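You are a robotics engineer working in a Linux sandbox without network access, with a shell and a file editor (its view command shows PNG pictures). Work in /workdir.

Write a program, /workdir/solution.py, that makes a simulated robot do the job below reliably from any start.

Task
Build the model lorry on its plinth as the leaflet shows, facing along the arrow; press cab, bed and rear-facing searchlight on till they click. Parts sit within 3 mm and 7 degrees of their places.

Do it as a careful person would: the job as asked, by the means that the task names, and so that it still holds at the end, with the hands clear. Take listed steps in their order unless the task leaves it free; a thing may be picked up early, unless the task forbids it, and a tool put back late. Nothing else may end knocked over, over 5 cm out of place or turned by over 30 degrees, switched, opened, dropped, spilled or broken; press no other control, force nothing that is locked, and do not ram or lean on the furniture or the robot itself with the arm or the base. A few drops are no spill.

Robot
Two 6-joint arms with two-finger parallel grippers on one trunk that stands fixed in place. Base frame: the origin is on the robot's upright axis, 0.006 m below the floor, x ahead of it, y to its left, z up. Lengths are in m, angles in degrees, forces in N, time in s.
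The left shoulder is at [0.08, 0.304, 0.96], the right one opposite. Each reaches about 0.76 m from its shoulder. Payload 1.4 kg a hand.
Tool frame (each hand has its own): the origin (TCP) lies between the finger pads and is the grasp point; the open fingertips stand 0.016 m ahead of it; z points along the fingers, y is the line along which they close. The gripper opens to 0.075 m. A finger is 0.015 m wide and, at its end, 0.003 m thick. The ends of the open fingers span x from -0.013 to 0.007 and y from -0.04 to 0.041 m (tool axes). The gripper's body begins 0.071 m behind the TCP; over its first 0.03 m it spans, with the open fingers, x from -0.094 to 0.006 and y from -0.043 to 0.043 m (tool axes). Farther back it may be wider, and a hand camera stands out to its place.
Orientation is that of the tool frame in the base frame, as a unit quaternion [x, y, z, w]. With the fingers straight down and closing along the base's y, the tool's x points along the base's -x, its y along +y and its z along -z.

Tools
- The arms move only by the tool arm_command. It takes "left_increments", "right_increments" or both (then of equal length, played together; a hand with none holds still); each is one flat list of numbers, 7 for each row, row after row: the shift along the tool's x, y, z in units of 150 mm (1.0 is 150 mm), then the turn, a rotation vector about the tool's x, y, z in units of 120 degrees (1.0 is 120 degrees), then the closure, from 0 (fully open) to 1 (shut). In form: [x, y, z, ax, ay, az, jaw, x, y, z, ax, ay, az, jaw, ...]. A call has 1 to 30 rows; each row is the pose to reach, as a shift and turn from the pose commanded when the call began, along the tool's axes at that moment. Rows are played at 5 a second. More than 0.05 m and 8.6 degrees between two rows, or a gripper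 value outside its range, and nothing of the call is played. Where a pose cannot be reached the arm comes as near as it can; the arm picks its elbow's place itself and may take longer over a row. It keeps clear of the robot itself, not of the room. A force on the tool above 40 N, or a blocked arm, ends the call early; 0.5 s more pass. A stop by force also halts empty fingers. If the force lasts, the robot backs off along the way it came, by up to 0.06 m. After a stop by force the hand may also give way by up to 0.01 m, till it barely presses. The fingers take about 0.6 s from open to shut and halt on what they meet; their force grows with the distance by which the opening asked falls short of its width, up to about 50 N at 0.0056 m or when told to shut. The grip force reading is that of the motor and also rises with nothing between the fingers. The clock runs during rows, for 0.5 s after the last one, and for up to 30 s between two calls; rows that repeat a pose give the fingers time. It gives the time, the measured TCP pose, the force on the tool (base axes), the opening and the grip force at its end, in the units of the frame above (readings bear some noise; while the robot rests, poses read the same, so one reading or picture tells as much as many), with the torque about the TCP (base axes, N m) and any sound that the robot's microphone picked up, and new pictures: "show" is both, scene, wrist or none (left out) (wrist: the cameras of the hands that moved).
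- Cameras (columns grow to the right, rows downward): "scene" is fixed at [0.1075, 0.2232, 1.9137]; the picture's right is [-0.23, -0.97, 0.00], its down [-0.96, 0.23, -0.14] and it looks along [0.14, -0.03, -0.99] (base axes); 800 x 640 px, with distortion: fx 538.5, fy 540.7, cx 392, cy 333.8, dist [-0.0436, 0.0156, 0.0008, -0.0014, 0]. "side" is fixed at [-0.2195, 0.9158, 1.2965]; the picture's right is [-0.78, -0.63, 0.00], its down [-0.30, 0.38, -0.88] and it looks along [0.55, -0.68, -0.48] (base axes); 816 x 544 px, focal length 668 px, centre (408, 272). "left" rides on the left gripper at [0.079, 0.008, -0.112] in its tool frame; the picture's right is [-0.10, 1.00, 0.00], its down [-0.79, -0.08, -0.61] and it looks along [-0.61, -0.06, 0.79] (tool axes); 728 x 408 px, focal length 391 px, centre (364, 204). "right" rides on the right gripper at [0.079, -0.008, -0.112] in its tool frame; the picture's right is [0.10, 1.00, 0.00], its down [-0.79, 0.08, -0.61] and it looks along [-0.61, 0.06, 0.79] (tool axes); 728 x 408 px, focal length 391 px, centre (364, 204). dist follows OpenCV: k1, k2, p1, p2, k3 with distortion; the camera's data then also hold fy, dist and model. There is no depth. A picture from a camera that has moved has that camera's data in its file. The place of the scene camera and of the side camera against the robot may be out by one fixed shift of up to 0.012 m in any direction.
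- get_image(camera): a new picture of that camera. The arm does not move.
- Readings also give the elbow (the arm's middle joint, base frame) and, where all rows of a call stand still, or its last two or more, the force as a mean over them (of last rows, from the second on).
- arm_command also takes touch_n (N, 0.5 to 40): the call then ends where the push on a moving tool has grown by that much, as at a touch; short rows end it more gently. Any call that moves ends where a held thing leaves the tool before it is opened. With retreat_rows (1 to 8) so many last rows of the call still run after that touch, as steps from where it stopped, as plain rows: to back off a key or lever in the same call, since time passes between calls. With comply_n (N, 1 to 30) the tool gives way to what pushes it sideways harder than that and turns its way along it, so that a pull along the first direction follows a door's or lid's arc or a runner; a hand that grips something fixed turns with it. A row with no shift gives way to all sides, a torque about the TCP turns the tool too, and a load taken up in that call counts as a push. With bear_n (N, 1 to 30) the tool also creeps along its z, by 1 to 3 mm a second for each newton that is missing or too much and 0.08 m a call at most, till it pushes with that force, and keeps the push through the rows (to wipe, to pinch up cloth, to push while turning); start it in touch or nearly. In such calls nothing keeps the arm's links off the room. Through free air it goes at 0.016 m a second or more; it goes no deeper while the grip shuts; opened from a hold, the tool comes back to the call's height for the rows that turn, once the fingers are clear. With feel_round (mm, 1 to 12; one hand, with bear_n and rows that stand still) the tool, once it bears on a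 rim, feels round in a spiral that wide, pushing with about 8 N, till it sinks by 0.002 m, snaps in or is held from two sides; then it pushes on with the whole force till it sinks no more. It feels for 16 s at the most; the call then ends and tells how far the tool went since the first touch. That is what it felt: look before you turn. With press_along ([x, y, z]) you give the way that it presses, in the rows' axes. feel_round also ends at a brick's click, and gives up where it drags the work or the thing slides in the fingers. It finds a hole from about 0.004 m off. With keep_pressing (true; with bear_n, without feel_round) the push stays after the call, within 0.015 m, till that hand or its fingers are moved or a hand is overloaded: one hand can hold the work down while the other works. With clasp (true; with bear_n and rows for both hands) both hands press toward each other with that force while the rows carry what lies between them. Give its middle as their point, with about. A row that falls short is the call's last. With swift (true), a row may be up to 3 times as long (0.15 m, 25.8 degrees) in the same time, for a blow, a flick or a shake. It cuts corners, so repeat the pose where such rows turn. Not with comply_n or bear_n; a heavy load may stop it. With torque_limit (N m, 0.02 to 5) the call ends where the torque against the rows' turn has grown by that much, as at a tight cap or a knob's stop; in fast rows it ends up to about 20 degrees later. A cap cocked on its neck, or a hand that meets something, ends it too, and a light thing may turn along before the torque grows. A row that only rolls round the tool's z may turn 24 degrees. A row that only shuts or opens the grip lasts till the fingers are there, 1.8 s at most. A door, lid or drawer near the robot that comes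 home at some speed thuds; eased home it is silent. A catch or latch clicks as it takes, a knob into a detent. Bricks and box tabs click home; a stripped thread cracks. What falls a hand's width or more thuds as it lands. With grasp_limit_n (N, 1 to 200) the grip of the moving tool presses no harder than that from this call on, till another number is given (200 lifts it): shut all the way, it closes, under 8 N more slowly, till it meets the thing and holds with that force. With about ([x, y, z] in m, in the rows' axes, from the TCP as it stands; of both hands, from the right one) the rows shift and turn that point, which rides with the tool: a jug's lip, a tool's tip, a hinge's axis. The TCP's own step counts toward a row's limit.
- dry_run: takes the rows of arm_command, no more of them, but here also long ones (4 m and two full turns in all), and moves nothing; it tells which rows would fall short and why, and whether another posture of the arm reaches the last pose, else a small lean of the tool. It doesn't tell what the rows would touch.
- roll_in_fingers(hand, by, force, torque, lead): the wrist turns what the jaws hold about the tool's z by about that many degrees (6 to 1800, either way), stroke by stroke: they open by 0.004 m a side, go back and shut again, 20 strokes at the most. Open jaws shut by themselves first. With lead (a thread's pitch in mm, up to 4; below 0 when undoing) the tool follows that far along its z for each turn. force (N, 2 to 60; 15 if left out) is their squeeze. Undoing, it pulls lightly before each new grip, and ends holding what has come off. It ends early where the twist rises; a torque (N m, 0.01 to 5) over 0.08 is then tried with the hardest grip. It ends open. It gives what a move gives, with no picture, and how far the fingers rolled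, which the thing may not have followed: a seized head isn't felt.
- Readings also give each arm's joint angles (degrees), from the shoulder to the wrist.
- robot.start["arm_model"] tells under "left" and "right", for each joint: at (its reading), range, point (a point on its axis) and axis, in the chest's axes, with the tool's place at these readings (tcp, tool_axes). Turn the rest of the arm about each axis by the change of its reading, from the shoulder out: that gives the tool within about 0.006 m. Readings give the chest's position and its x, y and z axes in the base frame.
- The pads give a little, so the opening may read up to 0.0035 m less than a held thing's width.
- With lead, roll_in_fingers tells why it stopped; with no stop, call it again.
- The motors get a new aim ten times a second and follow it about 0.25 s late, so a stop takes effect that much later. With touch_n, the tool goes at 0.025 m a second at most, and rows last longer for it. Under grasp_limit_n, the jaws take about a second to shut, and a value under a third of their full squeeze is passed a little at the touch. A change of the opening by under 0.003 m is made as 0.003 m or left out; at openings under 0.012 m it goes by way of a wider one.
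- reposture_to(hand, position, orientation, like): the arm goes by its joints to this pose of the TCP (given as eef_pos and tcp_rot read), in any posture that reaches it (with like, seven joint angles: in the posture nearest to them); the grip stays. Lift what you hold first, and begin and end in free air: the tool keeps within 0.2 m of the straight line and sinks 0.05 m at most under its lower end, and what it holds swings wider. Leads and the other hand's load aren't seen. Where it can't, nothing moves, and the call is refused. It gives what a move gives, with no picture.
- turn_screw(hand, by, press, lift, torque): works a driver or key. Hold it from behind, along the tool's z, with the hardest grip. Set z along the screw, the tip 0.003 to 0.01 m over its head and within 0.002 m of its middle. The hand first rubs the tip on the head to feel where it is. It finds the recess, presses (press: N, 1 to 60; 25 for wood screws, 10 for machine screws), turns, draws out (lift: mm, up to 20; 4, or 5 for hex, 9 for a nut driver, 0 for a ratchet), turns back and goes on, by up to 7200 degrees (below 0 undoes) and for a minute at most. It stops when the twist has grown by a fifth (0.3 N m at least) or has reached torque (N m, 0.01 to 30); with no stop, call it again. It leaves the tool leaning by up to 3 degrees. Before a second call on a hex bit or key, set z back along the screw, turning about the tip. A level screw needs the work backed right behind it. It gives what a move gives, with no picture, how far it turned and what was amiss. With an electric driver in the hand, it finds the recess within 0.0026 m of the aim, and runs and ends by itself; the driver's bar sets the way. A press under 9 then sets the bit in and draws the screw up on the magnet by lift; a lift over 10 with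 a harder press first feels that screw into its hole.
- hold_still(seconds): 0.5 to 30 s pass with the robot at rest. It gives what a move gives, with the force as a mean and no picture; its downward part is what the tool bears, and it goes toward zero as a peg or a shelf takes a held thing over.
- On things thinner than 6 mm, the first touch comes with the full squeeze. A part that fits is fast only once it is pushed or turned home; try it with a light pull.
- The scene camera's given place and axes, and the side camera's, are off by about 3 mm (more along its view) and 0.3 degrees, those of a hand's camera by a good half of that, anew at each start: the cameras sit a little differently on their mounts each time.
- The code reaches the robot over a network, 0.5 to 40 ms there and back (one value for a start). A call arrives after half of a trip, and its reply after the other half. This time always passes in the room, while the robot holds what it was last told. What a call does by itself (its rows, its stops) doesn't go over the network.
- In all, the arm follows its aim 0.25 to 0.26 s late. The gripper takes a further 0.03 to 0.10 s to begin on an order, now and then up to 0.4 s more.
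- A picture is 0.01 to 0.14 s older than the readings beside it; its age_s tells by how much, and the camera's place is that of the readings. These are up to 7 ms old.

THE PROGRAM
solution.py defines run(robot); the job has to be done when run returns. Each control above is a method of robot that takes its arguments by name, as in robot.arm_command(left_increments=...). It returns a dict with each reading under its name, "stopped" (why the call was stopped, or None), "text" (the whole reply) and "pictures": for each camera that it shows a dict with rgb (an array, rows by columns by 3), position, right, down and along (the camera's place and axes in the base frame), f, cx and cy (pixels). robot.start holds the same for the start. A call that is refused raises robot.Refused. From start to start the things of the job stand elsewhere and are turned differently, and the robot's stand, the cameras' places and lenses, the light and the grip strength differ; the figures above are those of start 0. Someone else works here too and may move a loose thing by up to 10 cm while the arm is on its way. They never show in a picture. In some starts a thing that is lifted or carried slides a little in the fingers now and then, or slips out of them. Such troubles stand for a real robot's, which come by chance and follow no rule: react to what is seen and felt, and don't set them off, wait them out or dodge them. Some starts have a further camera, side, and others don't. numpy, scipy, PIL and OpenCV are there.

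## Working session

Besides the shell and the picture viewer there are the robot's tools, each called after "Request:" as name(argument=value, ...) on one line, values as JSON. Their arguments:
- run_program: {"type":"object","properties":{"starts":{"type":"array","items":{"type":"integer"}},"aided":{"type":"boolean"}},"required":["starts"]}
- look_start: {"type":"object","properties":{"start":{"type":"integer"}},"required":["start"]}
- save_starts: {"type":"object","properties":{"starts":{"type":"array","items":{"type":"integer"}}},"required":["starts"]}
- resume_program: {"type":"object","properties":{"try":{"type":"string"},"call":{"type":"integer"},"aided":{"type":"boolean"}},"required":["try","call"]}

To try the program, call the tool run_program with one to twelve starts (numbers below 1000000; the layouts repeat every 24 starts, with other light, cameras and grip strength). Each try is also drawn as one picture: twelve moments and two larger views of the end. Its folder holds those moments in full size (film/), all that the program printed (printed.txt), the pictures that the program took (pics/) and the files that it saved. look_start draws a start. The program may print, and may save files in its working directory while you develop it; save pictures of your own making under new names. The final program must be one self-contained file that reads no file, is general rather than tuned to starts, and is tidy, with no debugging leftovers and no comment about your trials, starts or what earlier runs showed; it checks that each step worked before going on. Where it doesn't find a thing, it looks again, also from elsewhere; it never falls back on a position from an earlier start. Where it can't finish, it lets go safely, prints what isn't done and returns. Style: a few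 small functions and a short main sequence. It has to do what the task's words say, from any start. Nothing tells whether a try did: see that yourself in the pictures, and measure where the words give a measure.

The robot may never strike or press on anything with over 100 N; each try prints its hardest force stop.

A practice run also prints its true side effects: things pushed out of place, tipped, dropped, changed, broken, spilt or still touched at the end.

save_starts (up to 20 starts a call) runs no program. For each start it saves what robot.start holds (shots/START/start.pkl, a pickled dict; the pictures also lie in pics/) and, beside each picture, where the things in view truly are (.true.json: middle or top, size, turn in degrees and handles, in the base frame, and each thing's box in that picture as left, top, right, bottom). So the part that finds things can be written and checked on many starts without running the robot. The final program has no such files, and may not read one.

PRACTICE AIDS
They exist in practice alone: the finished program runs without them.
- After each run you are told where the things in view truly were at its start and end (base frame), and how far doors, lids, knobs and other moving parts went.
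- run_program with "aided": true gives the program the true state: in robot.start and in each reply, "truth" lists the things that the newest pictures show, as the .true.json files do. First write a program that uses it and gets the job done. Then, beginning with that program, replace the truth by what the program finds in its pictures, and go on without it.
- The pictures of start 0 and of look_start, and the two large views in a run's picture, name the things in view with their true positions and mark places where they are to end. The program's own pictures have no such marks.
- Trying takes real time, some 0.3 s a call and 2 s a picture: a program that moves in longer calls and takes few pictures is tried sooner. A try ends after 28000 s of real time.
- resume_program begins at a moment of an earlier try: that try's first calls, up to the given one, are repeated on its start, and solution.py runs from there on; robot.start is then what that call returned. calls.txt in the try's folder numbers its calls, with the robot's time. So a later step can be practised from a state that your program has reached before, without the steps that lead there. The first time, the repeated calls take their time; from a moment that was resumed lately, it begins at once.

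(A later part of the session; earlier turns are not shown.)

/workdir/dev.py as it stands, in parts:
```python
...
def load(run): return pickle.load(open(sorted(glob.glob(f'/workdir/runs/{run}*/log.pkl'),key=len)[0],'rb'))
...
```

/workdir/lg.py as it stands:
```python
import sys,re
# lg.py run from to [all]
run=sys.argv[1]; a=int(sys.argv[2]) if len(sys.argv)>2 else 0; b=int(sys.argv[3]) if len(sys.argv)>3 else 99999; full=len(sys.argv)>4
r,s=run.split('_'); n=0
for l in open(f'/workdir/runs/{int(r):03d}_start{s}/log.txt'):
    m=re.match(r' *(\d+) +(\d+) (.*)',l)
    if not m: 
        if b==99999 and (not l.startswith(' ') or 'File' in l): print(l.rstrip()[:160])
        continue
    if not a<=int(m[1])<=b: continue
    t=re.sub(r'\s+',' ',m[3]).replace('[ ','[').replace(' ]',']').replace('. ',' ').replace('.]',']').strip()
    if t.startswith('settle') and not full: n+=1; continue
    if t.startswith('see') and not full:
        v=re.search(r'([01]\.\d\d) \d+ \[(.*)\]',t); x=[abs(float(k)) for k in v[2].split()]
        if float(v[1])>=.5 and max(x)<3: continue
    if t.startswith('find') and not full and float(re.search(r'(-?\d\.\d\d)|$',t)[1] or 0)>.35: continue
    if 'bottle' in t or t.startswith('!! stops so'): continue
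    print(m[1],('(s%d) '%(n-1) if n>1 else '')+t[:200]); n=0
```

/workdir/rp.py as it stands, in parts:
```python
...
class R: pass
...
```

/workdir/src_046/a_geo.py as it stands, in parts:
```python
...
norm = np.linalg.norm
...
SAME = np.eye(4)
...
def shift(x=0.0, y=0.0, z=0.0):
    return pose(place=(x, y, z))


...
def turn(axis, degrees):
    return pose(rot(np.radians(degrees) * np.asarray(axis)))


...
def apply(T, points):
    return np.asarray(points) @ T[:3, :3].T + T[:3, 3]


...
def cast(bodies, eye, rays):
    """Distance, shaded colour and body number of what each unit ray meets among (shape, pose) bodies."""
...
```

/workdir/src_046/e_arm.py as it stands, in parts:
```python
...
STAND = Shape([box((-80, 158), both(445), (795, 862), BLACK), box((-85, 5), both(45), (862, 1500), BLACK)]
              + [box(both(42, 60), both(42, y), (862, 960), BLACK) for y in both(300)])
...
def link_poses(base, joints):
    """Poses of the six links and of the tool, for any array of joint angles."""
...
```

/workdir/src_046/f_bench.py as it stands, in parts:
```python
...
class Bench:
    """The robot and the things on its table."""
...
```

```bash
cd /workdir && cat src/h_look.py src/f_bench.py
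```

```text
# ---------------------------------------------------------------- moving about and looking

def travel(bench, arm, joints, margin=18):
    """Moves to a posture by a clear way, gently with a load, and with a detour where the robot keeps farther from itself."""
    if np.abs(joints - arm.joints).max() < 0.01:
        return None
    for first_attempt in (0, 6, 12, 18):
        with contextlib.suppress(Barred):
            return arm.follow(paced(route(bench, arm, joints, margin, first_attempt), 0.025 if bench.on(arm) else 0.08))
    raise Trouble(f"the {arm.side} arm would not get there")


def carry_low(bench, arm, goal):
    """Keeps a load level and close to the table, by the least bent way that is clear, if there is one."""
    shares, way = np.linspace(0, 1, 40), between(arm.T, goal)
    line, arch = np.array([nudged(arm.T, way * share) for share in shares]), np.sin(np.pi * shares)
    for x, y in sorted(itertools.product(range(-300, 301, 30), repeat=2), key=norm):
        joints = joints_for(arm.base, np.array([shift(x * a, y * a, 20 * a) for a in arch]) @ line)
        if arm.room(joints)[3:-3].min() > 0 and np.abs(np.diff(joints, axis=0)).max() < 0.5:
            room = clearance(bench, arm, joints, arm.gap, enough=12)
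            if (room >= np.minimum(room[[0, -1]].min() - 1.5 + 12 * arch, 12)).all():
                trace("LOW", x, y)
                with contextlib.suppress(Barred):
                    arm.follow(paced(joints, 0.025))
                return


def park(bench, arm, swing=105, margin=25):
    joints = np.radians([swing * arm.outward, -15, 115, 72, 0, 0])
    if np.abs(joints - arm.joints).max() > 0.1:
        travel(bench, arm, joints, margin)


def survey(bench):
    """Checks from overhead that the loose things are still in their places, and finds those that are not."""
    first = bench.ground is None
    for arm in bench.arms:
        park(bench, arm, margin=50 if first else 25)
    picture = bench.snap()
    for thing in bench.things[0 if first else 3:]:
        if not thing.parent:
            bench.find(picture, thing, thing.kind.rests if thing.astray else [thing.rest], 0.15)
    for thing in bench.things[3:]:
        if bench.on_table(thing):
            score = Search(picture, *bench.group(thing)).climb(thing.T, lying(4, 3), 60)[1]
            if score < 0.1:
                trace("gone", thing.name, score)
                thing.astray |= bench.find(picture, thing, [thing.rest], 0.16 + max(score, 0))


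def look_at(bench, points, distance, margin=20, without=()):
    """Takes a picture of the points with the nearer hand's camera; returns that arm and the picture."""
    arm = min(bench.arms, key=lambda arm: norm(arm.base - points.mean(0)))
    park(bench, bench.other(arm))
    arm.open_to(WIDEST)
    unlike = [joints_for(arm.base, T) for T in arm.mishaps]
    postures = viewpoints(bench, arm, points, distance, lambda ahead: 6 * np.abs(ahead[:, 2] + 0.8), margin, without, unlike)
    if not len(postures):
        raise Hidden("no hand gets a view")
    travel(bench, arm, postures[0], margin)
    return arm, bench.snap(arm)


def hunt(bench, thing):
    """Looks for a lost thing with the hands' cameras, from where it was last known outward."""
    spots = np.array(list(itertools.product(range(280, 800, 190), range(-570, 600, 190), [1])))
    spots = sorted(spots[(bench.ground @ spots.T).max(0) < 90, :2], key=lambda spot: norm(spot - thing.lost_at))
    for rank, spot in enumerate([thing.lost_at, *spots]):
        with contextlib.suppress(Trouble):
            _, picture = look_at(bench, np.array([[*spot, bench.table.T[2, 3]]]), 300, 75)
            if bench.find(picture, thing, thing.kind.rests + thing.kind.tilts * (rank < 3), 0.28, spot, 130):
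                return
    raise Trouble(f"the {thing.name} is not to be found")


def recognise(bench, picture, thing):
    """Whether a thing shows at its place or, pushed or fallen over, near it."""
    if not bench.on_table(thing) and not thing.astray:
        return bench.see(picture, thing)
    before, centre = thing.T, thing.centre
    searches = ([thing.rest], 0.3, 30), (thing.kind.rests, 0.17, 70), (thing.kind.tilts, 0.17, 50)
    for rests, least, reach in searches[1:] if thing.astray else searches[:2]:
        if bench.find(picture, thing, rests, least, centre, reach):
            unmoved = max(apart(before, thing.like(before))) < 13
            if bench.see(picture, thing, {thing: FALL_DOUBT if thing.astray else PLACE_DOUBT}, 0.3 if unmoved else 0.42):
                return True
    return False


def see_boards(bench, picture):
    """Measures the boards in the block, which stand, lean or after a mishap may lie flat; returns those that show."""
    boards = bench.on(bench.block)
    for board_ in boards:
        board_.attach(bench.block, bench.block.T @ bench.slots[board_], SLOT_PLAY)
        (members, others), cov = bench.group(board_), bench.belief.relative(board_, picture.frame)[1]
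        lean = max((0, -11, 11), key=lambda lean: Fit(picture, members, board_.T @ rocked(lean), cov, others).score)
        board_.local = board_.local @ rocked(lean)
        board_.astray |= any(arm.mishaps for arm in bench.arms)
    standing = {board_: Search(picture, *bench.group(board_)).polish(board_.T)[1] for board_ in boards if board_.astray}
    for board_ in sorted(standing, key=standing.get):
        fallen = bench.find(picture, board_, board_.kind.rests[:1], max(standing[board_] + 0.08, 0.28), board_.centre, 24)
        if fallen and not bench.on_table(board_):
            board_.attach(bench.block, board_.T, spread(2, 3))
    return [board_ for board_ in boards if bench.see(picture, board_)]


def inspect(bench, thing):
    """Measures a thing with a hand's camera, and returns that arm."""
    target = bench.block if thing.parent is bench.block else thing
    if not target.parent:
        hunt(bench, target)
    for _ in range(2):
        points, shown = apply(target.T, skin_of(target.kind)[::4]), []
        with contextlib.suppress(Hidden):
            arm, picture = look_at(bench, points, 190 + target.shape.hull.radius / 2, without=[target])
            shown += [target] if recognise(bench, picture, target) else []
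            shown += see_boards(bench, picture) if bench.block in shown else []
            if thing in shown:
                return arm
            arm.mishaps.append(arm.T)
    missing = thing if shown else target
    missing.missed_at.append(points.mean(0))
    if missing is target or len(missing.missed_at) > 1:
        missing.lose()
    raise Trouble(f"the {missing.name} is not where it was")


def blur(bench, picture, things, pivot):
    """How uncertain a picture would leave the poses of things against one another, as a step about the pivot."""
    cov = 0
    for thing in things:
        members, others = bench.group(thing)
        edges = Edges(picture, members, thing.T, others, 250)
        J = edges.motion @ lever(thing.T[:3, 3] - pivot)
        cov += np.linalg.inv((J.T * edges.worth ** 2) @ J + np.linalg.inv(spread(1.5, 0.5)))
    return cov


def post_watcher(bench, arm, tool, things, pivot):
    """Brings the other hand's camera to where it adds most to the arm's own view from a tool pose; returns who looks."""
    other = bench.other(arm)
    with arm.imagined_at(tool, arm.gap):
        own = arm.lens.taken_from(arm.camera.T)
        known, ray = np.linalg.inv(blur(bench, own, things, pivot)), (pivot - own.eye) / norm(pivot - own.eye)
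        postures = viewpoints(bench, other, apply(things[0].T, skin_of(things[0].kind)[::3]), 175 + things[0].shape.hull.radius / 2,
                              lambda ahead: 4 * np.abs(ahead[:, 2] + 0.55) + 3 * np.abs(ahead @ ray), 30, things[:1])[:20]
        views = [other.lens.taken_from(T @ other.camera.local) for T in link_poses(other.base, postures)[-1]]
        left = [np.linalg.inv(known + np.linalg.inv(blur(bench, view, things, pivot))).diagonal() @ (1, 1, 0.3, 0, 0, 900) * (1 + 0.05 * rank)
                for rank, view in enumerate(views)]
    for posture in postures[np.argsort(left)]:
        if clearance(bench, other, posture[None], WIDEST)[0] > 22:
            other.open_to(WIDEST)
            travel(bench, other, posture, 22)
            return [arm, other]
    return [arm]


def calibrate(bench, arm):
    """Learns the arm's errors by looking at the plinth in postures that differ from one another."""
    base, used = bench["plinth"], []
    for distance in (330, 280, 240, 240, 240, 280, 280, 280):
        margin = 55 if len(used) < 2 else 30
        postures = viewpoints(bench, arm, apply(base.T, skin_of(base.kind)[::20] * (1, 1, 0)), distance,
                              lambda ahead: 3 * np.abs(ahead[:, 2] + 0.8), margin, unlike=used)
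        if len(postures):
            travel(bench, arm, postures[0], margin)
            if bench.see(bench.snap(arm), base, {arm: 2 * ARM_DOUBT}, 0.65):
                used.append(arm.joints)
        if len(used) == 5:
            break
    trace("calibrated", arm.side, np.degrees(arm.errors[:6]), arm.errors[12:] * DEG, bench.table.T[2, 3], base.T[:3, 3])


def get_ready(bench):
    """Finds the things, and learns the errors of both arms."""
    survey(bench)
    if not bench["plinth"].parent:
        raise Trouble("the plinth is not to be found")
    corners = np.concatenate([thing.corners for thing in bench.on(bench.table)])
    bench.ground = ConvexHull(corners[:, :2]).equations
    for arm in bench.arms:
        calibrate(bench, arm)
        park(bench, arm)
    return True


# ---------------------------------------------------------------- the bench

MODEL_ERROR = spread(0.12, 0.08)
ARM_DOUBT = spread(4, 0.7)
PLACE_DOUBT = spread((4, 4, 2), (2, 2, 5))
FALL_DOUBT = spread(8, 8)
SLOT_PLAY = spread((2, 0.4, 0.3), (2, 0.3, 0.7))


class Bench:
    """The robot and the things on its table."""

    def __init__(self, robot):
        self.robot, self.belief = robot, Belief()
        self.arms = [Arm(self.belief, robot, side) for side in ("left", "right")]
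        self.overhead = Frame(self.belief, None, Picture(robot.start["pictures"]["scene"]).T, spread(7, 0.3))
        self.table = Frame(self.belief, None, shift(0, 0, 740), spread((0, 0, 12), 0))
        kinds = [plinth(), LEAFLET, bottle(), chassis(), bed(), block(), cab(), spare(), *[axle()] * 3, bonnet(),
                 radiator(), searchlight(), SIDE_BOARD, SIDE_BOARD, TAIL_BOARD]
        self.things = [Thing(self.belief, kind) for kind in kinds]
        self.ground, self.in_doubt = None, False
        self.block, self.slots = self["slotted block"], dict(zip(self.things[-3:], SLOTS))
        for board_, slot in self.slots.items():
            board_.attach(self.block, self.block.T @ slot, SLOT_PLAY)

    def all(self, name):
        return [thing for thing in self.things if thing.name == name]

    def __getitem__(self, name):
        return self.all(name)[0]

    def other(self, arm):
        return self.arms[arm is self.arms[0]]

    def on(self, frame):
        return [thing for thing in self.things if thing.parent is frame]

    def on_table(self, thing):
        return thing.parent is self.table and thing.corners[:, 2].min() < self.table.T[2, 3] + 6

    def bodies(self, without=()):
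        things = [(thing.shape, thing.T) for thing in self.things if thing.parent and thing not in without]
        return things + [(STAND, SAME)] + [body for arm in self.arms if arm not in without for body in arm.bodies()]

    def snap(self, arm=None):
        name = arm.side if arm else "scene"
        data = self.robot.get_image(camera=name)["pictures"][name]
        trace("snap", self, name)
        return Picture(data, arm.camera if arm else self.overhead)

    def group(self, thing, with_boards=True):
        """The shapes to look for, which include what rides on the chassis or in the block, and all other bodies."""
        riders = self.on(thing) if thing.name == "chassis" or (with_boards and thing is self.block) else []
        return [(thing.shape, SAME)] + [(t.shape, t.local) for t in riders], self.bodies([thing] + riders)

    def see(self, picture, thing, doubts=None, least=0.42):
        """Measures a thing near where it is expected, or as far off as the doubts in some frames allow.

        Returns whether it is there, or None where too little of it would show.
        """
        (members, others), doubts = self.group(thing, False), doubts or {thing: PLACE_DOUBT}
        H, cov = self.belief.relative(thing, picture.frame)
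        fit = Fit(picture, members, thing.T, cov + 4 * MODEL_ERROR, others)
        step = between(thing.T, fit.T)
        surprised = step @ fit.prior @ step > 18
        if fit.count >= 60 and (surprised or fit.score < 0.75):
            wide = cov + sum(H[:, frame.slot] @ doubt @ H[:, frame.slot].T for frame, doubt in doubts.items())
            other = Fit(picture, members, thing.T, wide + 4 * MODEL_ERROR, others)
            if other.score > max(fit.score + (-0.02 if surprised else 0.04 + 10 / fit.count), least + 15 / fit.count):
                fit, cov = other, wide
                for frame, doubt in doubts.items():
                    frame.loosen(doubt)
                trace("doubted")
        trace("see", picture, thing, fit, (members, others))
        if fit.count >= 30 and fit.score >= least:
            ray = 0.004 * np.r_[thing.centre - picture.eye, 0, 0, 0]
            noise = MODEL_ERROR + np.outer(ray, ray) + 0.003 * np.diag(cov.diagonal())
            self.belief.absorb(H, fit.info, np.linalg.solve(fit.cov, between(thing.T, fit.T)), noise)
            return True
        return False if fit.count >= 60 else None

    def tops(self, spots, thing):
        """Spots of the table, raised to where a thing that falls there would land."""
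        sky = spots.mean(0) + 20000 * Z
        reach = norm(spots - sky, axis=1)
        depth = cast(self.bodies([thing, *self.on(thing), *self.arms]), sky, (spots - sky) / reach[:, None])[0]
        return spots + np.maximum(reach - depth, 0)[:, None] * Z

    def find(self, picture, thing, rests, least, around=(500, 0), reach=(440, 800)):
        """Searches the table, or the part of it around a point, for a thing that lies in one of these ways."""
        search = (LeafletSearch if thing.kind is LEAFLET else Search)(picture, *self.group(thing))
        x, y = (np.arange(*both(half, middle), search.step) for half, middle in zip(np.ones(2) * reach, around))
        grid = np.stack(np.meshgrid(x, y, [self.table.T[2, 3]]), -1)
        spots = grid.reshape(-1, 3)
        spots = np.r_[spots, self.tops(spots, thing)] if thing.astray else spots
        possible = np.ones(len(spots), bool) if self.ground is None else (self.ground[:, :2] @ spots[:, :2].T + self.ground[:, 2:]).max(0) < 110
        for spot in thing.missed_at[-2:] if picture.frame is self.overhead else ():
            possible &= norm((spots - spot)[:, :2], axis=1) > 30
        _, explained, visible = search.at(search.sight(spots + apply(rests[0], thing.shape.hull.centre)).reshape(3, len(grid), -1))
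        spots = np.unique(spots[possible & (visible & (explained < 0.85)).ravel() | (thing.kind is LEAFLET)], axis=0)
        guesses = []
        for rest in rests if len(spots) else ():
            rough = [search.climb(T, lying(search.step, 9), 100) for T in search.sweep(rest, spots, 12)]
            guesses += [search.polish(T) for T, _ in sorted(rough, key=lambda guess: -guess[1])[:5 if rest is thing.rest else 2]]
        taken = [other.T for other in self.all(thing.name) if other.parent and other is not thing]
        guesses = [(T, score) for T, score in guesses if all(norm((T - other)[:2, 3]) > 15 for other in taken)]
        T, score = max(guesses, key=lambda guess: guess[1], default=(SAME, 0))
        trace("find", picture, thing, T, score, guesses)
        if thing is self.block and self.ground is not None and apart(T, thing.T)[1] > 90:
            unturned, rival = search.polish(T @ turn(Z, 180))
            T = unturned if rival > score - 0.04 else T
        if score >= least:
            leans = thing.astray and search.polish(T, FALL_DOUBT)[1] > 1.1 * score
            thing.attach(self.table, T, lying(200, 20))
            H, _ = self.belief.relative(thing, picture.frame)
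            self.belief.absorb(H, np.linalg.inv(spread((2, 2, 300), (30, 30, 3))), np.zeros(6), MODEL_ERROR)
            thing.loosen(leans * FALL_DOUBT)
        return score >= least
```

```bash
cd /workdir && grep -n "^class \|^def " src/c_vision.py src/d_frames.py && sed -n '/^class Picture/,/^def cast\|^class Edges/p' src/c_vision.py | head -75 && sed -n '/^class Search/,$p' src/c_vision.py && sed -n '/^class Thing/,$p' src/d_frames.py && grep -n "def imagined_at" -B2 -A22 src/e_arm.py && grep -n "swing" src/*.py | cut -c1-150
```

```text
src/c_vision.py:3:class Picture:
src/c_vision.py:59:def tone(rgb):
src/c_vision.py:65:def likeness(a, b):
src/c_vision.py:70:class Search:
src/c_vision.py:171:class LeafletSearch(Search):
src/c_vision.py:194:def outline(picture, bodies, others, most=700):
src/c_vision.py:221:def edge_scores(picture, pixels, normal, colours, reach):
src/c_vision.py:238:class Edges:
src/c_vision.py:249:class Fit:
src/d_frames.py:3:class Belief:
src/d_frames.py:31:class Frame:
src/d_frames.py:63:def supposing(places):
src/d_frames.py:75:class Thing(Frame):
class Picture:
    """An image with the table scaled to white, and the pose T of its camera."""

    def __init__(self, data, frame=None):
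        axes = np.array([data["right"], data["down"], data["along"]]).T
        self.given, self.frame = pose(Rotation.from_matrix(axes).as_matrix(), 1000 * np.array(data["position"])), frame
        self.f = np.array([data["f"], data.get("fy", data["f"])])
        self.centre = np.array([data["cx"], data["cy"]]) - 0.5
        self.dist = np.array(data.get("dist", np.zeros(5)), float)
        rgb = np.asarray(data["rgb"], np.float32)
        few = cv2.blur(rgb, (5, 5))[::6, ::6].reshape(-1, 3)
        pale = few[few.min(1) >= 0.86 * few.max(1)]
        pale = pale[np.argsort(pale.sum(1))] if len(pale) > 100 else few[np.argsort(few.sum(1))]
        pale = pale[pale.sum(1) >= 0.75 * pale[int(0.93 * len(pale))].sum()]
        self.rgb = rgb / np.maximum(np.median(pale, 0), 1)

    @property
    def T(self):
        return self.frame.T if self.frame else self.given

    @property
    def eye(self):
        return self.T[:3, 3]

    def taken_from(self, T):
        """The same camera at another pose."""
        other = copy.copy(self)
        other.given, other.frame = T, None
        return other

    def distort(self, p):
        k1, k2, p1, p2, k3 = self.dist
        x, y, r2 = p[..., 0], p[..., 1], (p * p).sum(-1)
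        gain = 1 + r2 * (k1 + r2 * (k2 + r2 * k3))
        return np.stack([x * gain + 2 * p1 * x * y + p2 * (r2 + 2 * x * x),
                         y * gain + 2 * p2 * x * y + p1 * (r2 + 2 * y * y)], -1)

    def project(self, points):
        p = apply(inv(self.T), points)
        p = p[..., :2] / np.maximum(p[..., 2:], 1)
        return (self.distort(p) if self.dist.any() else p) * self.f + self.centre

    def rays(self, pixels):
        p = seen = (np.asarray(pixels, float) - self.centre) / self.f
        for _ in range(4 * self.dist.any()):
            p = p + seen - self.distort(p)
        rays = np.concatenate([p, np.ones_like(p[..., :1])], -1) @ self.T[:3, :3].T
        return rays / norm(rays, axis=-1, keepdims=True)

    def inside(self, pixels, margin=4):
        return ((pixels > margin) & (pixels < np.array(self.rgb.shape[1::-1]) - 1 - margin)).all(-1)

    def sample(self, pixels):
        return cv2.remap(self.rgb, pixels.astype(np.float32), None, cv2.INTER_CUBIC, borderMode=cv2.BORDER_REPLICATE)


def tone(rgb):
    """Brightness and two hues, scaled so that one material varies by about 1 in each."""
    r, g, b = np.moveaxis(np.log(np.maximum(rgb, 0) + 0.1), -1, 0)
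    return np.stack([(r + g + b) / 0.9, (r - g) / 0.09, (r + g - 2 * b) / 0.28], -1).astype(np.float32)


def likeness(a, b):
    d = (a - b) ** 2
    return 16 / (4 + d[..., 0] + d[..., 1] + d[..., 2]) ** 2


class Search:
    """Matches the colours of a thing against a picture in which the other bodies are known, leaving out the leaflet's print."""

    def __init__(self, picture, members, others):
        self.picture, self.members, self.others = picture, members, others
        self.size = members[0][0].hull.radius
        self.step, self.yaws = self.spacing()
        height, width = picture.rgb.shape[:2]
class Search:
    """Matches the colours of a thing against a picture in which the other bodies are known, leaving out the leaflet's print."""

    def __init__(self, picture, members, others):
        self.picture, self.members, self.others = picture, members, others
        self.size = members[0][0].hull.radius
        self.step, self.yaws = self.spacing()
        height, width = picture.rgb.shape[:2]
        grid = np.stack(np.meshgrid(np.arange(1.5, width, 4), np.arange(1.5, height, 4)), -1)
        depth, colour, which = cast(others, picture.eye, picture.rays(grid).reshape(-1, 3))
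        depth[np.isin(which, [k for k, (shape, _) in enumerate(others) if shape is LEAFLET.shape])] = 0
        known = np.c_[tone(colour), np.minimum(depth, 1e4)].reshape(*grid.shape[:2], 4).astype(np.float32)
        known = cv2.resize(known, (width, height), interpolation=cv2.INTER_NEAREST)
        tones = tone(cv2.blur(picture.rgb, (3, 3)))
        self.layers = tones, likeness(tones, known[..., :3]), known[..., 3].copy()

    def spacing(self):
        """The distance between the places to try, and the turns to try at each."""
        return max(5, self.size / 14), np.linspace(0, 360, int(max(18, self.size / 4)), endpoint=False)

    def sight(self, points):
        """Column, row and distance of points."""
        return np.r_[self.picture.project(points).T, [norm(points - self.picture.eye, axis=1)]]

    def at(self, sights):
        """The tones seen there, how well the known bodies explain them, and whether the view is free."""
        u, v, distance = sights.astype(np.float32)
        seen, explained, depth = (cv2.remap(layer, u, v, cv2.INTER_NEAREST) for layer in self.layers)
        return seen, explained, depth > distance

    def pattern(self, T, count):
        """Points on the thing and on a rim around it, its tones there, and weights that are negative on the rim."""
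        bodies, eye = [(shape, T @ local) for shape, local in self.members], self.picture.eye
        corners = np.concatenate([apply(B, shape.hull.points) for shape, B in bodies]) - eye
        ahead = corners.mean(0) / norm(corners.mean(0))
        flat = corners / (corners @ ahead)[:, None] - ahead
        axes = np.linalg.svd(flat - flat.mean(0), full_matrices=False)[2][:2]
        low, high = (flat @ axes.T).min(0), (flat @ axes.T).max(0)
        step = np.sqrt(np.prod(high - low) / count)
        rim = max(1.5, 0.14 * np.sqrt(count))
        grid = np.stack(np.meshgrid(*[np.arange(a - rim * step, b + rim * step, step) for a, b in zip(low, high)]), -1)
        grid += np.random.default_rng(0).uniform(-0.35, 0.35, grid.shape) * step
        rays = (ahead + grid @ axes).reshape(-1, 3)
        rays /= norm(rays, axis=1)[:, None]
        depth, colour, which = cast(bodies, eye, rays)
        away, nearest = distance_transform_edt(which.reshape(grid.shape[:2]) < 0, return_indices=True)
        keep = away.ravel() <= rim
        nearest, on = np.ravel_multi_index(tuple(nearest), away.shape).ravel()[keep], which[keep] >= 0
        tones = tone(colour[nearest])
        contrast = 1.05 - likeness(tones, tone(TABLE))
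        return eye + rays[keep] * depth[nearest, None], tones, np.where(on, 0.6 / contrast[on].sum(), -0.4 / contrast[~on].sum())

    def sights(self, points, T, steps):
        points = np.r_[points, T[None, :3, 3]]
        here = self.sight(points)
        slide = np.stack([self.sight(points + axis) - here for axis in (X, Y, Z)], -1)
        motion = np.dstack([slide, np.cross(points - T[:3, 3], slide), here[..., None]])
        motion = (motion[:, :-1] - motion[:, -1:]).transpose(0, 2, 1)
        return np.c_[steps, np.ones(len(steps))] @ motion + self.sight(T[:3, 3] + steps[:, :3])[..., None]

    def scores(self, pattern, T, steps):
        """How well the pattern matches after each step; about 0 for no match, 1 at best."""
        points, tones, weights = pattern
        seen, explained, visible = self.at(self.sights(points, T, steps))
        return ((likeness(seen, tones) - explained) * visible) @ weights

    def polish(self, T, doubt=lying(2, 4)):
        fit = Fit(self.picture, self.members, T, doubt, self.others)
        return fit.T, (0.4 + 0.6 * fit.score) * self.scores(self.pattern(fit.T, 900), fit.T, np.zeros((1, 6)))[0]

    def climb(self, T, cov, tries=500):
        """The best pose within the uncertainty, and its score."""
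        pattern, random = self.pattern(T, 260), np.random.default_rng(0)
        root = np.linalg.cholesky(cov + 1e-10 * np.eye(6)).T
        best = np.zeros((1, 6))
        for width in (1.2, 0.5, 0.25, 0.1):
            trials = np.r_[best, best[random.integers(len(best), size=tries)] + width * random.normal(size=(tries, 6))]
            scores = self.scores(pattern, T, trials @ root)
            order = np.argsort(0.002 * (trials ** 2).sum(1) - scores)
            best = trials[order[:8]]
        return nudged(T, best[0] @ root), scores[order[0]]

    def sweep(self, rest, spots, count):
        """The likeliest poses of a thing that lies as `rest` on one of the spots, turned any way."""
        tile = 0.45 * norm(spots.mean(0) - self.picture.eye)
        tiles = np.unique(((spots - spots.mean(0)) / tile).round(), axis=0, return_inverse=True)[1].ravel()
        found = []
        for some, yaw in itertools.product((spots[tiles == k] for k in range(tiles.max() + 1)), self.yaws):
            T = shift(*some.mean(0)) @ turn(Z, yaw) @ rest
            scores = self.scores(self.pattern(T, max(70, self.size)), T, np.c_[some - some.mean(0), 0 * some])
            found += [(scores[k], yaw, some[k]) for k in np.argsort(-scores)[:12] if scores[k] > 0.05]
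        kept = []
        for _, yaw, spot in sorted(found, key=lambda f: -f[0]):
            same_place = [abs((yaw - a + 180) % 360 - 180) for a, s in kept if norm(spot - s) < self.size]
            if len(same_place) < 5 and min(same_place, default=180) > 50:
                kept.append((yaw, spot))
            if len(kept) == count:
                break
        return [shift(*spot) @ turn(Z, yaw) @ rest for yaw, spot in kept]


class LeafletSearch(Search):
    """Matches the leaflet by how dark its print is in each square of the page."""

    def spacing(self):
        return 10, range(-60, 61, 3)

    def pattern(self, T, _):
        ink = np.array([list(row) for row in LEAFLET_INK.split()], float)
        squares = [(286.4 - 21.2 * row, 199.5 - 21 * column, 0) for row, column in np.ndindex(ink.shape)]
        return apply(T, squares), (ink - ink.mean()).ravel()

    def scores(self, pattern, T, steps):
        points, ink = pattern
        seen, _, visible = self.at(self.sights(points, T, steps))
        light = seen[..., 0] * visible
        light -= visible * (light.sum(1) / (visible.sum(1) + 1e-3))[:, None]
        return -light @ ink / (norm(light, axis=1) + 2) / norm(ink)

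    def polish(self, T):
        T, score = self.climb(T, lying(4, 2), 100)
        return T, score ** 2


def outline(picture, bodies, others, most=700):
    """Points on the bodies' visible edges, the normals in the picture and the colours on either side."""
    edges = []
    for shape, T in bodies:
        front = shape.sides @ np.r_[apply(inv(T), picture.eye), 1] > 0
        sharp = (shape.sides[:, 0, :3] * shape.sides[:, 1, :3]).sum(1) < 0.5
        edges.append(apply(T, shape.edges[(front[:, 0] != front[:, 1]) | (front[:, 0] & sharp)]))
    edges = np.concatenate(edges)
    ends = edges - picture.eye
    ends /= norm(ends, axis=2, keepdims=True)
    run = np.r_[0, np.cumsum(norm(ends[:, 1] - ends[:, 0], axis=1) * picture.f[0] + 1e-9)]
    at = np.interp(np.arange(0.5, run[-1], max(1.5, run[-1] / most / 3)), run, np.arange(len(run)))
    along = np.diff(edges[at.astype(int)], axis=1)[:, 0]
    points = edges[at.astype(int), 0] + along * (at % 1)[:, None]
    pixels = picture.project(points)
    keep = picture.inside(pixels)
    reach = norm(points[keep] - picture.eye, axis=1)
    keep[keep] = cast(bodies + others, picture.eye, (points[keep] - picture.eye) / reach[:, None])[0] > reach - 0.4
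    points, pixels, along = points[keep], pixels[keep], along[keep]
    tangent = picture.project(points + 0.1 * along / norm(along, axis=1)[:, None]) - pixels
    normal = tangent[:, ::-1] * (1, -1) / (norm(tangent, axis=1)[:, None] + 1e-12)
    beside = np.concatenate([pixels - 1.2 * normal, pixels + 1.2 * normal])
    colours = cast(bodies + others, picture.eye, picture.rays(beside))[1].reshape(2, -1, 3)
    keep = norm(tone(colours[0]) - tone(colours[1]), axis=1) > 0.7
    return points[keep], normal[keep], colours[:, keep]


def edge_scores(picture, pixels, normal, colours, reach):
    """How well each place along the normals matches the expected edge, and the exact offsets of the peaks."""
    steps = np.arange(-reach - 2, reach + 3)
    line = pixels[:, None] + steps[:, None] * normal[:, None]
    aside = (normal[:, ::-1] * (1, -1))[:, None]
    seen = sum(picture.sample(line + k * aside) for k in (-1, 0, 1)) / 3
    colours = colours * np.clip(np.median(seen.mean((1, 2)) / colours.mean((0, 2))), 0.55, 1.1)
    change = colours[1] - colours[0]
    size = norm(change, axis=1)[:, None]
    slope = np.einsum("nkc,nc->nk", seen[:, 2:] - seen[:, :-2], change / size)
    a, b, c = slope[:, :-2], slope[:, 1:-1], slope[:, 2:]
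    tones = tone(seen)
    match = [0.15 + 0.85 * likeness(t, tone(k)[:, None]) for t, k in zip((tones[:, :-4], tones[:, 4:]), colours)]
    score = np.clip((b - 0.015) / (0.35 * size + 0.03), 0, 1) * match[0] * match[1] * ((b >= a) & (b > c))
    return score, steps[2:-2] + np.clip((c - a) / np.maximum(2 * (2 * b - a - c), 1e-6), -0.5, 0.5)


class Edges:
    """The edges of rigidly joined (shape, pose in T) members that a camera sees, and how a step of T moves them."""

    def __init__(self, picture, members, T, others, most=700):
        self.points, self.normal, self.colours = outline(picture, [(s, T @ local) for s, local in members], list(others), most)
        self.pixels = picture.project(self.points)
        slide = np.stack([((picture.project(self.points + 0.1 * axis) - self.pixels) * self.normal).sum(1) * 10 for axis in (X, Y, Z)], 1)
        self.motion = np.c_[slide, np.cross(self.points - T[:3, 3], slide)]
        self.worth = np.clip((norm(tone(self.colours[0]) - tone(self.colours[1]), axis=1) - 0.7) / 2, 0.1, 1)


class Fit:
    """Refines the pose T of members from their edges in a picture; the score is the share of them that it finds."""
    TRIALS = np.random.default_rng(1).normal(size=(1500, 6)) * np.linspace(0, 1.6, 1500)[:, None] ** 0.5

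    def __init__(self, picture, members, guess, cov, others):
        self.T, self.cov, self.score, self.count = guess, cov, 0.0, 0
        self.info, self.prior = np.zeros((6, 6)), np.linalg.inv(cov)
        for _ in range(4):
            edges = Edges(picture, members, self.T, others)
            J, strayed = edges.motion, between(guess, self.T)
            if len(J) < 12:
                self.score = 0.0
                return
            reach = int(np.clip(4 * np.sqrt(np.percentile(((J @ cov) * J).sum(1), 90)) + 2, 3, 45))
            score, offset = edge_scores(picture, edges.pixels, edges.normal, edges.colours, reach)
            some = slice(None, None, len(J) // 250 + 1)
            step = self.explore(J[some], score[some], edges.worth[some], strayed) if reach > 4 else np.zeros(6)
            step = self.descend(J, score, offset, edges.worth, step, strayed)
            if np.mean((J @ step) ** 2) < 0.64:
                break

    def explore(self, J, score, worth, strayed):
        """The best of many trial steps, each drawn toward the edges near it."""
        reach, rows, prior = score.shape[1] // 2 + 8, np.arange(len(J)), 0.001 * self.prior
        score = np.pad(np.minimum(2 * score, 1), ((0, 0), (8, 8))).astype(np.float32)
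        places, squares = np.arange(-reach, reach + 1, dtype=np.float32), (J[:, :, None] * J[:, None]).reshape(-1, 36)

        def index(steps):
            return rows, np.clip(np.rint(steps @ J.T).astype(int) + reach, 0, 2 * reach)

        def ranked(steps):
            return steps[np.argsort((((steps + strayed) @ prior) * (steps + strayed)).sum(1) - votes[index(steps)].sum(1))]

        best, settled = np.zeros(6), 0
        for widest in (max(reach / 5 - 1.5, 1.5), 1.5):
            steps = best + self.TRIALS @ np.linalg.cholesky(np.linalg.inv(self.prior + settled)).T
            for width in np.geomspace(widest, 1, 4):
                kernel, spring = np.exp(-0.5 * ((places - places[:, None]) / width) ** 2), 2 * width ** 2 * prior
                votes = score @ kernel + 1e-6
                votes, target = np.minimum(votes, 1) * worth[:, None] / worth.sum(), (score * places) @ kernel / votes
                steps = ranked(steps)[:40]
                for _ in range(2):
                    at = index(steps)
                    pull = (votes[at] * target[at]) @ J - spring @ strayed
                    steps = np.linalg.solve((votes[at] @ squares).reshape(-1, 6, 6) + spring, pull[..., None])[..., 0]
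            best = ranked(np.r_[steps, [best]])[0]
            settled = 2 * (votes[index(best)] @ squares).reshape(6, 6)
        return best

    def descend(self, J, score, offset, worth, step, strayed):
        rows = np.arange(len(J))
        for width in np.geomspace(1.6, 0.8, 6):
            miss = offset - (J @ step)[:, None]
            vote = score / (1 + (miss / width) ** 2) ** 2
            best = vote.argmax(1)
            weight = vote[rows, best] * min(1, 100 / len(J))
            self.info = (J.T * weight) @ J
            self.cov = np.linalg.inv(self.info + self.prior)
            step = self.cov @ ((J.T * weight) @ offset[rows, best] - self.prior @ strayed)
        self.T, self.count = nudged(self.T, step), worth.sum()
        self.score = np.average(np.minimum(3 * (score / (1 + (miss / 1.2) ** 4)).max(1), 1), weights=worth)
        return step


class Thing(Frame):
    """A thing of some kind; it has no parent while its place is unknown."""

    def __init__(self, belief, kind):
        super().__init__(belief, None, kind.rests[0], np.zeros((6, 6)))
        self.kind, self.shape, self.name = kind, kind.shape, kind.name
        self.home, self.missed_at, self.astray, self.lost_at = None, [], False, np.array([450, 0])

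    def lose(self):
        self.lost_at = self.lost_at if self.astray else self.centre[:2]
        self.local, self.parent, self.astray = self.T, None, True

    @property
    def centre(self):
        return apply(self.T, self.shape.hull.centre)

    @property
    def corners(self):
        return apply(self.T, self.shape.hull.points)

    def like(self, T):
        """Of the poses that look the same as its own, the one that is turned most like T."""
        poses = self.T @ self.kind.twins
        return poses[np.einsum("nij,ij->n", poses[:, :3, :3], T[:3, :3]).argmax()]

    @property
    def rest(self):
        """The way of lying that is nearest to its pose."""
        return max(self.kind.rests, key=lambda rest: ((self.T @ self.kind.twins)[:, 2, :3] @ rest[2, :3]).max())


200-
201-    @contextlib.contextmanager
202:    def imagined_at(self, tool, gap):
203-        kept, self.links, self.gap = (self.links, self.gap), link_poses(self.base, joints_for(self.base, tool)), gap
204-        try:
205-            yield
206-        finally:
207-            self.links, self.gap = kept
208-
209-    def bodies(self):
210-        return hand_bodies(self.T, self.gap) + [(shape, self.links[k]) for k, shape in LIMBS.items()]
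211-
212-    def play(self, aims):
213-        """Sends joint aims as rows of tool poses, with more rows where the steps are too long."""
214-        rows = [self.aim]
215-        for aim in np.clip(aims, LIMITS[0] + 0.005, LIMITS[1] - 0.005):
216-            mm, degrees = apart(*link_poses(self.base, np.array([rows[-1], aim]))[-1])
217-            rows += list(np.linspace(rows[-1], aim, int(max(mm / 42, degrees / 7.5, np.abs(aim - rows[-1]).max() / 0.14)) + 2)[1:])
218-        while len(rows) > 1:
219-            tools = link_poses(self.base, np.array(rows[:31]))[-1]
220-            steps = [np.r_[T[:3, 3] / 150, np.degrees(rotvec(T)) / 120, self.jaw] for T in inv(tools[0]) @ tools[1:]]
221-            steps = list(itertools.takewhile(lambda step: norm(step[3:6]) < 1.25, steps))
222-            order = {f"{self.side}_increments": np.ravel(steps).tolist()}
223-            if "fall short" in self.robot.dry_run(**order)["text"]:
224-                if self.read[2] < 0.45:
src/e_arm.py:50:    swing = np.arctan2(wrist[..., 1], wrist[..., 0])
src/e_arm.py:51:    cos, sin = np.cos(swing)[..., None], np.sin(swing)[..., None]
src/e_arm.py:60:    return np.stack([swing, shoulder, elbow, pitch - shoulder - elbow, -np.arcsin(np.clip(across[..., 2], -1, 1)),
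src/h_look.py:28:def park(bench, arm, swing=105, margin=25):
src/h_look.py:29:    joints = np.radians([swing * arm.outward, -15, 115, 72, 0, 0])
src/i_work.py:99:    guesses = [search.climb(pads @ turn(Y, swing) @ inv(pads) @ before, 3 * doubt, 200)[0] for swing in range(-75, 76, 15)]
```

```bash
cd /workdir && ls shots | wc -l; python3 - <<'EOF'
import glob,json,re
import numpy as np
rows=[]
for f in glob.glob('/workdir/shots/*/pics/*scene.true.json')+glob.glob('/workdir/shots/*/*scene.true.json'):
    d=json.load(open(f))
    if not rows: print(str(d)[:400])
    rows.append(f)
print(len(rows))
EOF
ls runs/047_start4008 | head -20; grep -l "truly" runs/047_start4008/* 2>/dev/null
```

```text
264
{'time_s': 0.0, 'things': [{'name': 'wheel axle', 'centre': [0.319, 0.488, 0.761], 'size': [0.042, 0.098, 0.042], 'yaw': 99.0, 'tilt': 0, 'foot_top_z': [0.74, 0.782], 'box': [300, 446, 351, 494]}, {'name': 'wheel axle', 'centre': [0.605, 0.239, 0.761], 'size': [0.042, 0.098, 0.042], 'yaw': -158.0, 'tilt': 0, 'foot_top_z': [0.74, 0.782], 'box': [307, 260, 346, 309]}, {'name': 'wheel axle', 'centre'
264
calls.txt
data.pkl
film
film.png
log.txt
ov
pics
printed.txt
solution.py
```

```bash
cd /workdir && cat > /tmp/x.py <<'EOF'
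from rp import *
import json
res={}
for f in sorted(glob.glob('/workdir/shots/*/pics/*scene.true.json')):
    s=f.split('/')[3]; d=json.load(open(f)); cam=json.load(open(f.replace('.true','')))
    eye=1000*np.array(cam['position'])
    if 'b' not in dir():
        r=R(); r.start=pickle.load(open(f'/workdir/shots/{s}/start.pkl','rb')); b=Bench(r)
    pts=[];names=[]
    for t in d['things']:
        g=np.array([(i,j,0.5) for i in (-.35,0,.35) for j in (-.35,0,.35)])*t['size']*1000
        pts.append(apply(shift(*1000*np.array(t['centre']))@turn(Z,t['yaw']),g)); names.append((t['name'],t['centre'][:2]))
    pts=np.concatenate(pts); reach=norm(pts-eye,axis=1)
    for swing in (105,120,135,20,0,-20):
        bodies=[]
        for arm in b.arms:
            arm.links=link_poses(arm.base,np.radians([swing*arm.outward,-15,115,72,0,0])); bodies+=arm.bodies()
        hid=(cast(bodies+[(STAND,SAME)],eye,(pts-eye)/reach[:,None])[0]<reach).reshape(-1,9).mean(1)
        for n,h in zip(names,hid): res.setdefault((s,n[0],tuple(n[1])),{})[swing]=round(h,1)
for k,v in res.items():
    if v[105]>0: print(k,*v.values())
print(len(res), sorted([k[2] for k in res])[:12])
EOF
python3 - < /tmp/x.py | cut -c1-260 | tail -40; sed -n '/^class Arm/,/def imagined_at/p' src/e_arm.py | head -60; grep -n "STAND\b" src/*.py | head -3
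```

```text
('1032', 'wheel axle', (0.264, 0.182)) 0.8 0.7 0.7 0.0 0.1 0.3
('1032', 'lorry chassis', (0.252, 0.461)) 0.2 0.1 0.1 0.3 0.1 0.1
('1032', 'spare wheel', (0.113, 0.498)) 1.0 1.0 0.3 0.0 0.0 0.0
('1042', 'lorry chassis', (0.231, 0.4)) 0.1 0.0 0.1 0.3 0.3 0.1
('1043', 'lorry chassis', (0.28, 0.195)) 0.2 0.3 0.3 0.1 0.3 0.4
('1052', 'lorry chassis', (0.208, 0.32)) 0.2 0.2 0.2 0.2 0.2 0.4
('1056', 'wheel axle', (0.264, 0.182)) 0.3 0.2 0.2 0.0 0.0 0.0
('1056', 'lorry chassis', (0.252, 0.461)) 0.4 0.3 0.2 0.3 0.3 0.2
('1056', 'spare wheel', (0.113, 0.498)) 1.0 1.0 1.0 0.0 0.0 0.0
('1071', 'lorry bed', (0.272, -0.141)) 0.1 0.2 0.1 0.0 0.0 0.3
('1080', 'wheel axle', (0.264, 0.182)) 0.2 0.1 0.1 0.0 0.0 0.0
('1080', 'lorry chassis', (0.252, 0.461)) 0.4 0.2 0.2 0.3 0.3 0.2
('1080', 'spare wheel', (0.113, 0.498)) 1.0 1.0 1.0 0.0 0.0 0.0
('1081', 'lorry bed', (0.258, -0.234)) 0.2 0.2 0.4 0.1 0.4 0.9
('1090', 'lorry chassis', (0.231, 0.4)) 0.1 0.1 0.1 0.3 0.3 0.1
('111', 'lorry cab', (0.225, -0.374)) 0.4 0.2 0.0 0.4 0.1 0.0
('111', 'lorry bed', (0.272, -0.141)) 0.3 0.3 0.2 0.0 0.0 0.2
('116', 'lorry chassis', (0.15, 0.564)) 0.3 0.0 0.0 0.0 0.0 0.0
('140', 'lorry chassis', (0.15, 0.564)) 0.3 0.0 0.0 0.0 0.0 0.0
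('168', 'wheel axle', (0.264, 0.182)) 0.7 0.7 0.7 0.0 0.0 0.0
('168', 'lorry chassis', (0.252, 0.461)) 0.6 0.3 0.2 0.3 0.2 0.1
('168', 'spare wheel', (0.113, 0.498)) 1.0 1.0 1.0 0.0 0.0 0.0
('188', 'lorry chassis', (0.15, 0.564)) 0.9 1.0 1.0 1.0 1.0 1.0
('192', 'wheel axle', (0.264, 0.182)) 0.2 0.3 0.2 0.0 0.0 0.3
('192', 'spare wheel', (0.113, 0.498)) 1.0 1.0 0.0 0.0 0.0 0.0
('199', 'lorry bed', (0.202, -0.417)) 0.4 0.3 0.3 0.4 0.4 0.3
('20', 'lorry chassis', (0.208, 0.32)) 0.2 0.2 0.2 0.2 0.2 0.3
('47', 'lorry chassis', (0.29, 0.318)) 0.1 0.2 0.3 0.6 0.3 0.6
('68', 'lorry chassis', (0.208, 0.32)) 0.1 0.1 0.1 0.3 0.7 0.3
('80', 'lorry cab', (0.209, -0.427)) 0.4 0.3 0.3 0.0 0.2 0.9
('87', 'lorry bed', (0.272, -0.141)) 0.1 0.1 0.1 0.0 0.0 0.3
('97', 'lorry chassis', (0.24, 0.326)) 0.2 0.2 0.3 0.0 0.3 0.6
3732 [(0.113, 0.498), (0.113, 0.498), (0.113, 0.498), (0.113, 0.498), (0.113, 0.498), (0.113, 0.498), (0.113, 0.498), (0.113, 0.498), (0.113, 0.498), (0.113, 0.498), (0.113, 0.498), (0.15, 0.564)]
class Arm(Frame):
    """The frame is the tool's true pose: the read joints, their learnt errors, and a little slack."""
    SLACK = spread(0.8, 0.16)
    SUBSETS = np.array(list(itertools.product((0, 1), repeat=6)))[1:]

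    def __init__(self, belief, robot, side):
        super().__init__(belief, None, SAME, self.SLACK)
        self.robot, self.side, self.outward = robot, side, 1 if side == "left" else -1
        self.base = np.array([60, 300 * self.outward, 960.0])
        self.mirror = np.array([-self.outward, 1, 1, 1, -self.outward, -self.outward])
        sizes = np.r_[np.radians([4, 0.9, 0.9, 2.8, 2.5, 2.8, 0.001, 0.03, 0.03, 0.1, 0.15, 0.2]), 15, 15, 15, np.radians([1, 1.5, 4.5])]
        self.error_slot = belief.add(np.diag(sizes ** 2))
        self.errors = np.r_[np.zeros(6), np.radians([0, 0.03, 0.03, 0.48, 0.4, 0.4]), np.zeros(6)]
        self.roughness, self.trim = np.ones(6), np.zeros(6)
        self.read = self.aim = self.taken_up = self.reading(robot.start)
        self.jaw, self.opening, self.clicks, self.caution, self.mishaps = 0.0, WIDEST, 0, 1, []
        self.note(robot.start)
        self.lens = Picture(robot.start["pictures"][side])
        self.camera = Frame(belief, self, inv(link_poses(self.base, self.read)[-1]) @ self.lens.T, spread((1.6, 1.2, 2.2), 0.2))
        self.assume_calibrated()

    def assume_calibrated(self):
        """With the fingers straight down, the errors leave the fingertips within some millimetres of the reading."""
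        for x, y in itertools.product((220, 400), (-220, 150)):
            tool = shift(*self.base + (x, y * self.outward, -130)) @ turn(Y, 180)
            joints, H = joints_for(self.base, tool), np.zeros((3, len(self.belief.cov)))
            H[:, self.error_slot] = self.jacobian(joints, tool[:3, 3])[:3] @ self.misreading(joints)[1]
            self.belief.absorb(H, np.eye(3) / 6 ** 2, -H[:, self.error_slot] @ self.errors / 6 ** 2, np.zeros((3, 3)))

    def misreading(self, joints, towards=1, rounds=2):
        """True less read angles, from the read ones (towards 1) or the true ones (-1), and its slope by the errors.

        The errors are each joint's zero, its sag under weight, and a shift and turn of the whole arm. The joints
        stand in for that shift and turn, but by no more than a limit, which tells near full stretch.
        """
        sag = np.eye(6) * weight_torques(link_poses(self.base, joints))[..., None]
        own, whole = self.errors[:6] + sag @ self.errors[6:12], 0
        for _ in range(rounds):
            links = link_poses(self.base, np.maximum(joints + towards * whole / 2 + min(towards, 0) * own, LIMITS[0] + 0.03))
            slope = np.linalg.inv(twists(links, self.base))
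            whole = slope @ self.errors[12:]
            size = np.maximum(norm(whole, axis=-1, keepdims=True) / 0.19, 1)
            whole = whole / size
        unit = whole * (size > 1) / 0.19
        slope = (slope - unit[..., None] * (unit[..., None, :] @ slope)) / size[..., None]
        return own + whole, np.concatenate([np.eye(6) + 0 * sag, sag, slope], -1)

    def room(self, joints):
        """Degrees by which both the true and the read angles stay inside their ranges."""
        room = leeway(joints)
        some = room.min(-1) > 0
        room[some] = np.minimum(room[some], leeway(joints[some] - self.misreading(joints[some], -1, 1)[0]))
        return room

    def jacobian(self, joints, pivot):
        return twists(link_poses(self.base, joints), pivot)

    def drag(self, joints):
        """By how much each joint trails its aim, and the aim less the reading at which it is at ease; both grow with its load."""
        load = weight_torques(link_poses(self.base, joints))
src/e_arm.py:25:STAND = Shape([box((-80, 158), both(445), (795, 862), BLACK), box((-85, 5), both(45), (862, 1500), BLACK)]
src/e_arm.py:27:TRUNK = Shape(STAND.solids + [box((18, 130), both(50, y), (960, 1100), BLACK) for y in both(300)])
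src/f_bench.py:43:        return things + [(STAND, SAME)] + [body for arm in self.arms if arm not in without for body in arm.bodies()]
```

```bash
cd /workdir && for d in runs/*_start*; do s=${d##*start}; if [ $((s % 24)) = 0 ]; then echo -n "$(basename $d) "; fi; done; echo; for r in $(ls -d runs/*_start3000 runs/*_start240000 | sed 's/runs\/0*//; s/_start/_/'); do echo $r; python3 lg.py $r 0 2000 | grep -i "spare" | cut -c1-150 | head -8; done; python3 - <<'EOF'
import json,glob
for f in sorted(glob.glob('/workdir/shots/*/pics/*scene.true.json')):
    s=int(f.split('/')[3])
    if s%24==0: print(s,[t['centre'] for t in json.load(open(f))['things'] if 'spare' in t['name']], json.load(open(f.replace('.true','')))['position'])
EOF
```

```text
003_start0 004_start0 009_start0 010_start0 011_start0 013_start0 014_start0 017_start0 018_start0 023_start48 038_start240000 044_start3000 047_start4008 
38_240000
479 PLAN spare wheel 6.5 [('l', 42, 0)]
516 LOWERED spare wheel 0 [0.3 0.8 0.1 0.2 0.3 -0.1]
522 PLACED spare wheel [[True, True], [True, True]] lorry [1 0.9 -0.4] [0.4 0.7 0.4 0.1 0 0]
44_3000
532 PLAN spare wheel 7.3 [('l', 42, 10)]
552 see r spare wheel 0.43 131 [-0.1 -0.1 -0.4 0.4 -0.3 0]
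555 see r spare wheel 0.43 128 [0 -0 0.1 0.3 -0.2 -0]
561 (s4) see r spare wheel 0.46 133 [0 -0 0.1 0.3 -0.2 -0]
566 LOWERED spare wheel 0 [-0.2 0.6 1 -0.1 0.5 0.3]
572 PLACED spare wheel [[True, True], [True, True]] lorry [-0.4 1.3 0.2] [-0.1 0.5 0.9 0 -0.1 0.3]
0 [[0.113, 0.498, 0.753]] [0.1075, 0.2232, 1.9137]
1008 [[0.113, 0.498, 0.756]] [0.317, 0.2686, 1.9282]
1032 [[0.113, 0.498, 0.74]] [-0.0676, 0.2988, 1.8405]
1056 [[0.113, 0.498, 0.755]] [-0.217, 0.216, 2.1848]
1080 [[0.113, 0.498, 0.749]] [-0.1888, 0.2129, 2.1899]
120 [[0.113, 0.498, 0.737]] [0.1107, 0.2071, 1.8998]
144 [[0.113, 0.498, 0.74]] [0.3385, 0.2135, 1.9177]
168 [[0.113, 0.498, 0.741]] [-0.2291, 0.2804, 2.1598]
192 [[0.113, 0.498, 0.738]] [-0.0292, 0.2713, 1.8572]
72 [[0.113, 0.498, 0.746]] [0.0962, 0.3095, 1.8927]
96 [[0.113, 0.498, 0.752]] [0.2331, 0.2162, 2.28]
```

```bash
cd /workdir && sed -i 's/^    if v\[105\]>0: print(k,\*v.values())/    if v[105]>0.45: print(k,*v.values())/; s/for swing in (105,120,135,20,0,-20)/for swing in (105,75,60,45,30,20,0)/; /^print(len(res)/d' /tmp/x.py && python3 - < /tmp/x.py | cut -c1-200
```

```text
('1032', 'wheel axle', (0.264, 0.182)) 0.8 0.3 0.0 0.0 0.0 0.0 0.1
('1032', 'spare wheel', (0.113, 0.498)) 1.0 0.0 0.0 0.0 0.0 0.0 0.0
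('1056', 'spare wheel', (0.113, 0.498)) 1.0 0.0 0.0 0.0 0.0 0.0 0.0
('1080', 'spare wheel', (0.113, 0.498)) 1.0 0.0 0.0 0.0 0.0 0.0 0.0
('168', 'wheel axle', (0.264, 0.182)) 0.7 0.7 0.3 0.1 0.0 0.0 0.0
('168', 'lorry chassis', (0.252, 0.461)) 0.6 1.0 1.0 0.4 0.4 0.3 0.2
('168', 'spare wheel', (0.113, 0.498)) 1.0 0.0 0.0 0.0 0.0 0.0 0.0
('188', 'lorry chassis', (0.15, 0.564)) 0.9 0.7 0.7 0.8 1.0 1.0 1.0
('192', 'spare wheel', (0.113, 0.498)) 1.0 0.8 0.0 0.0 0.0 0.0 0.0
```

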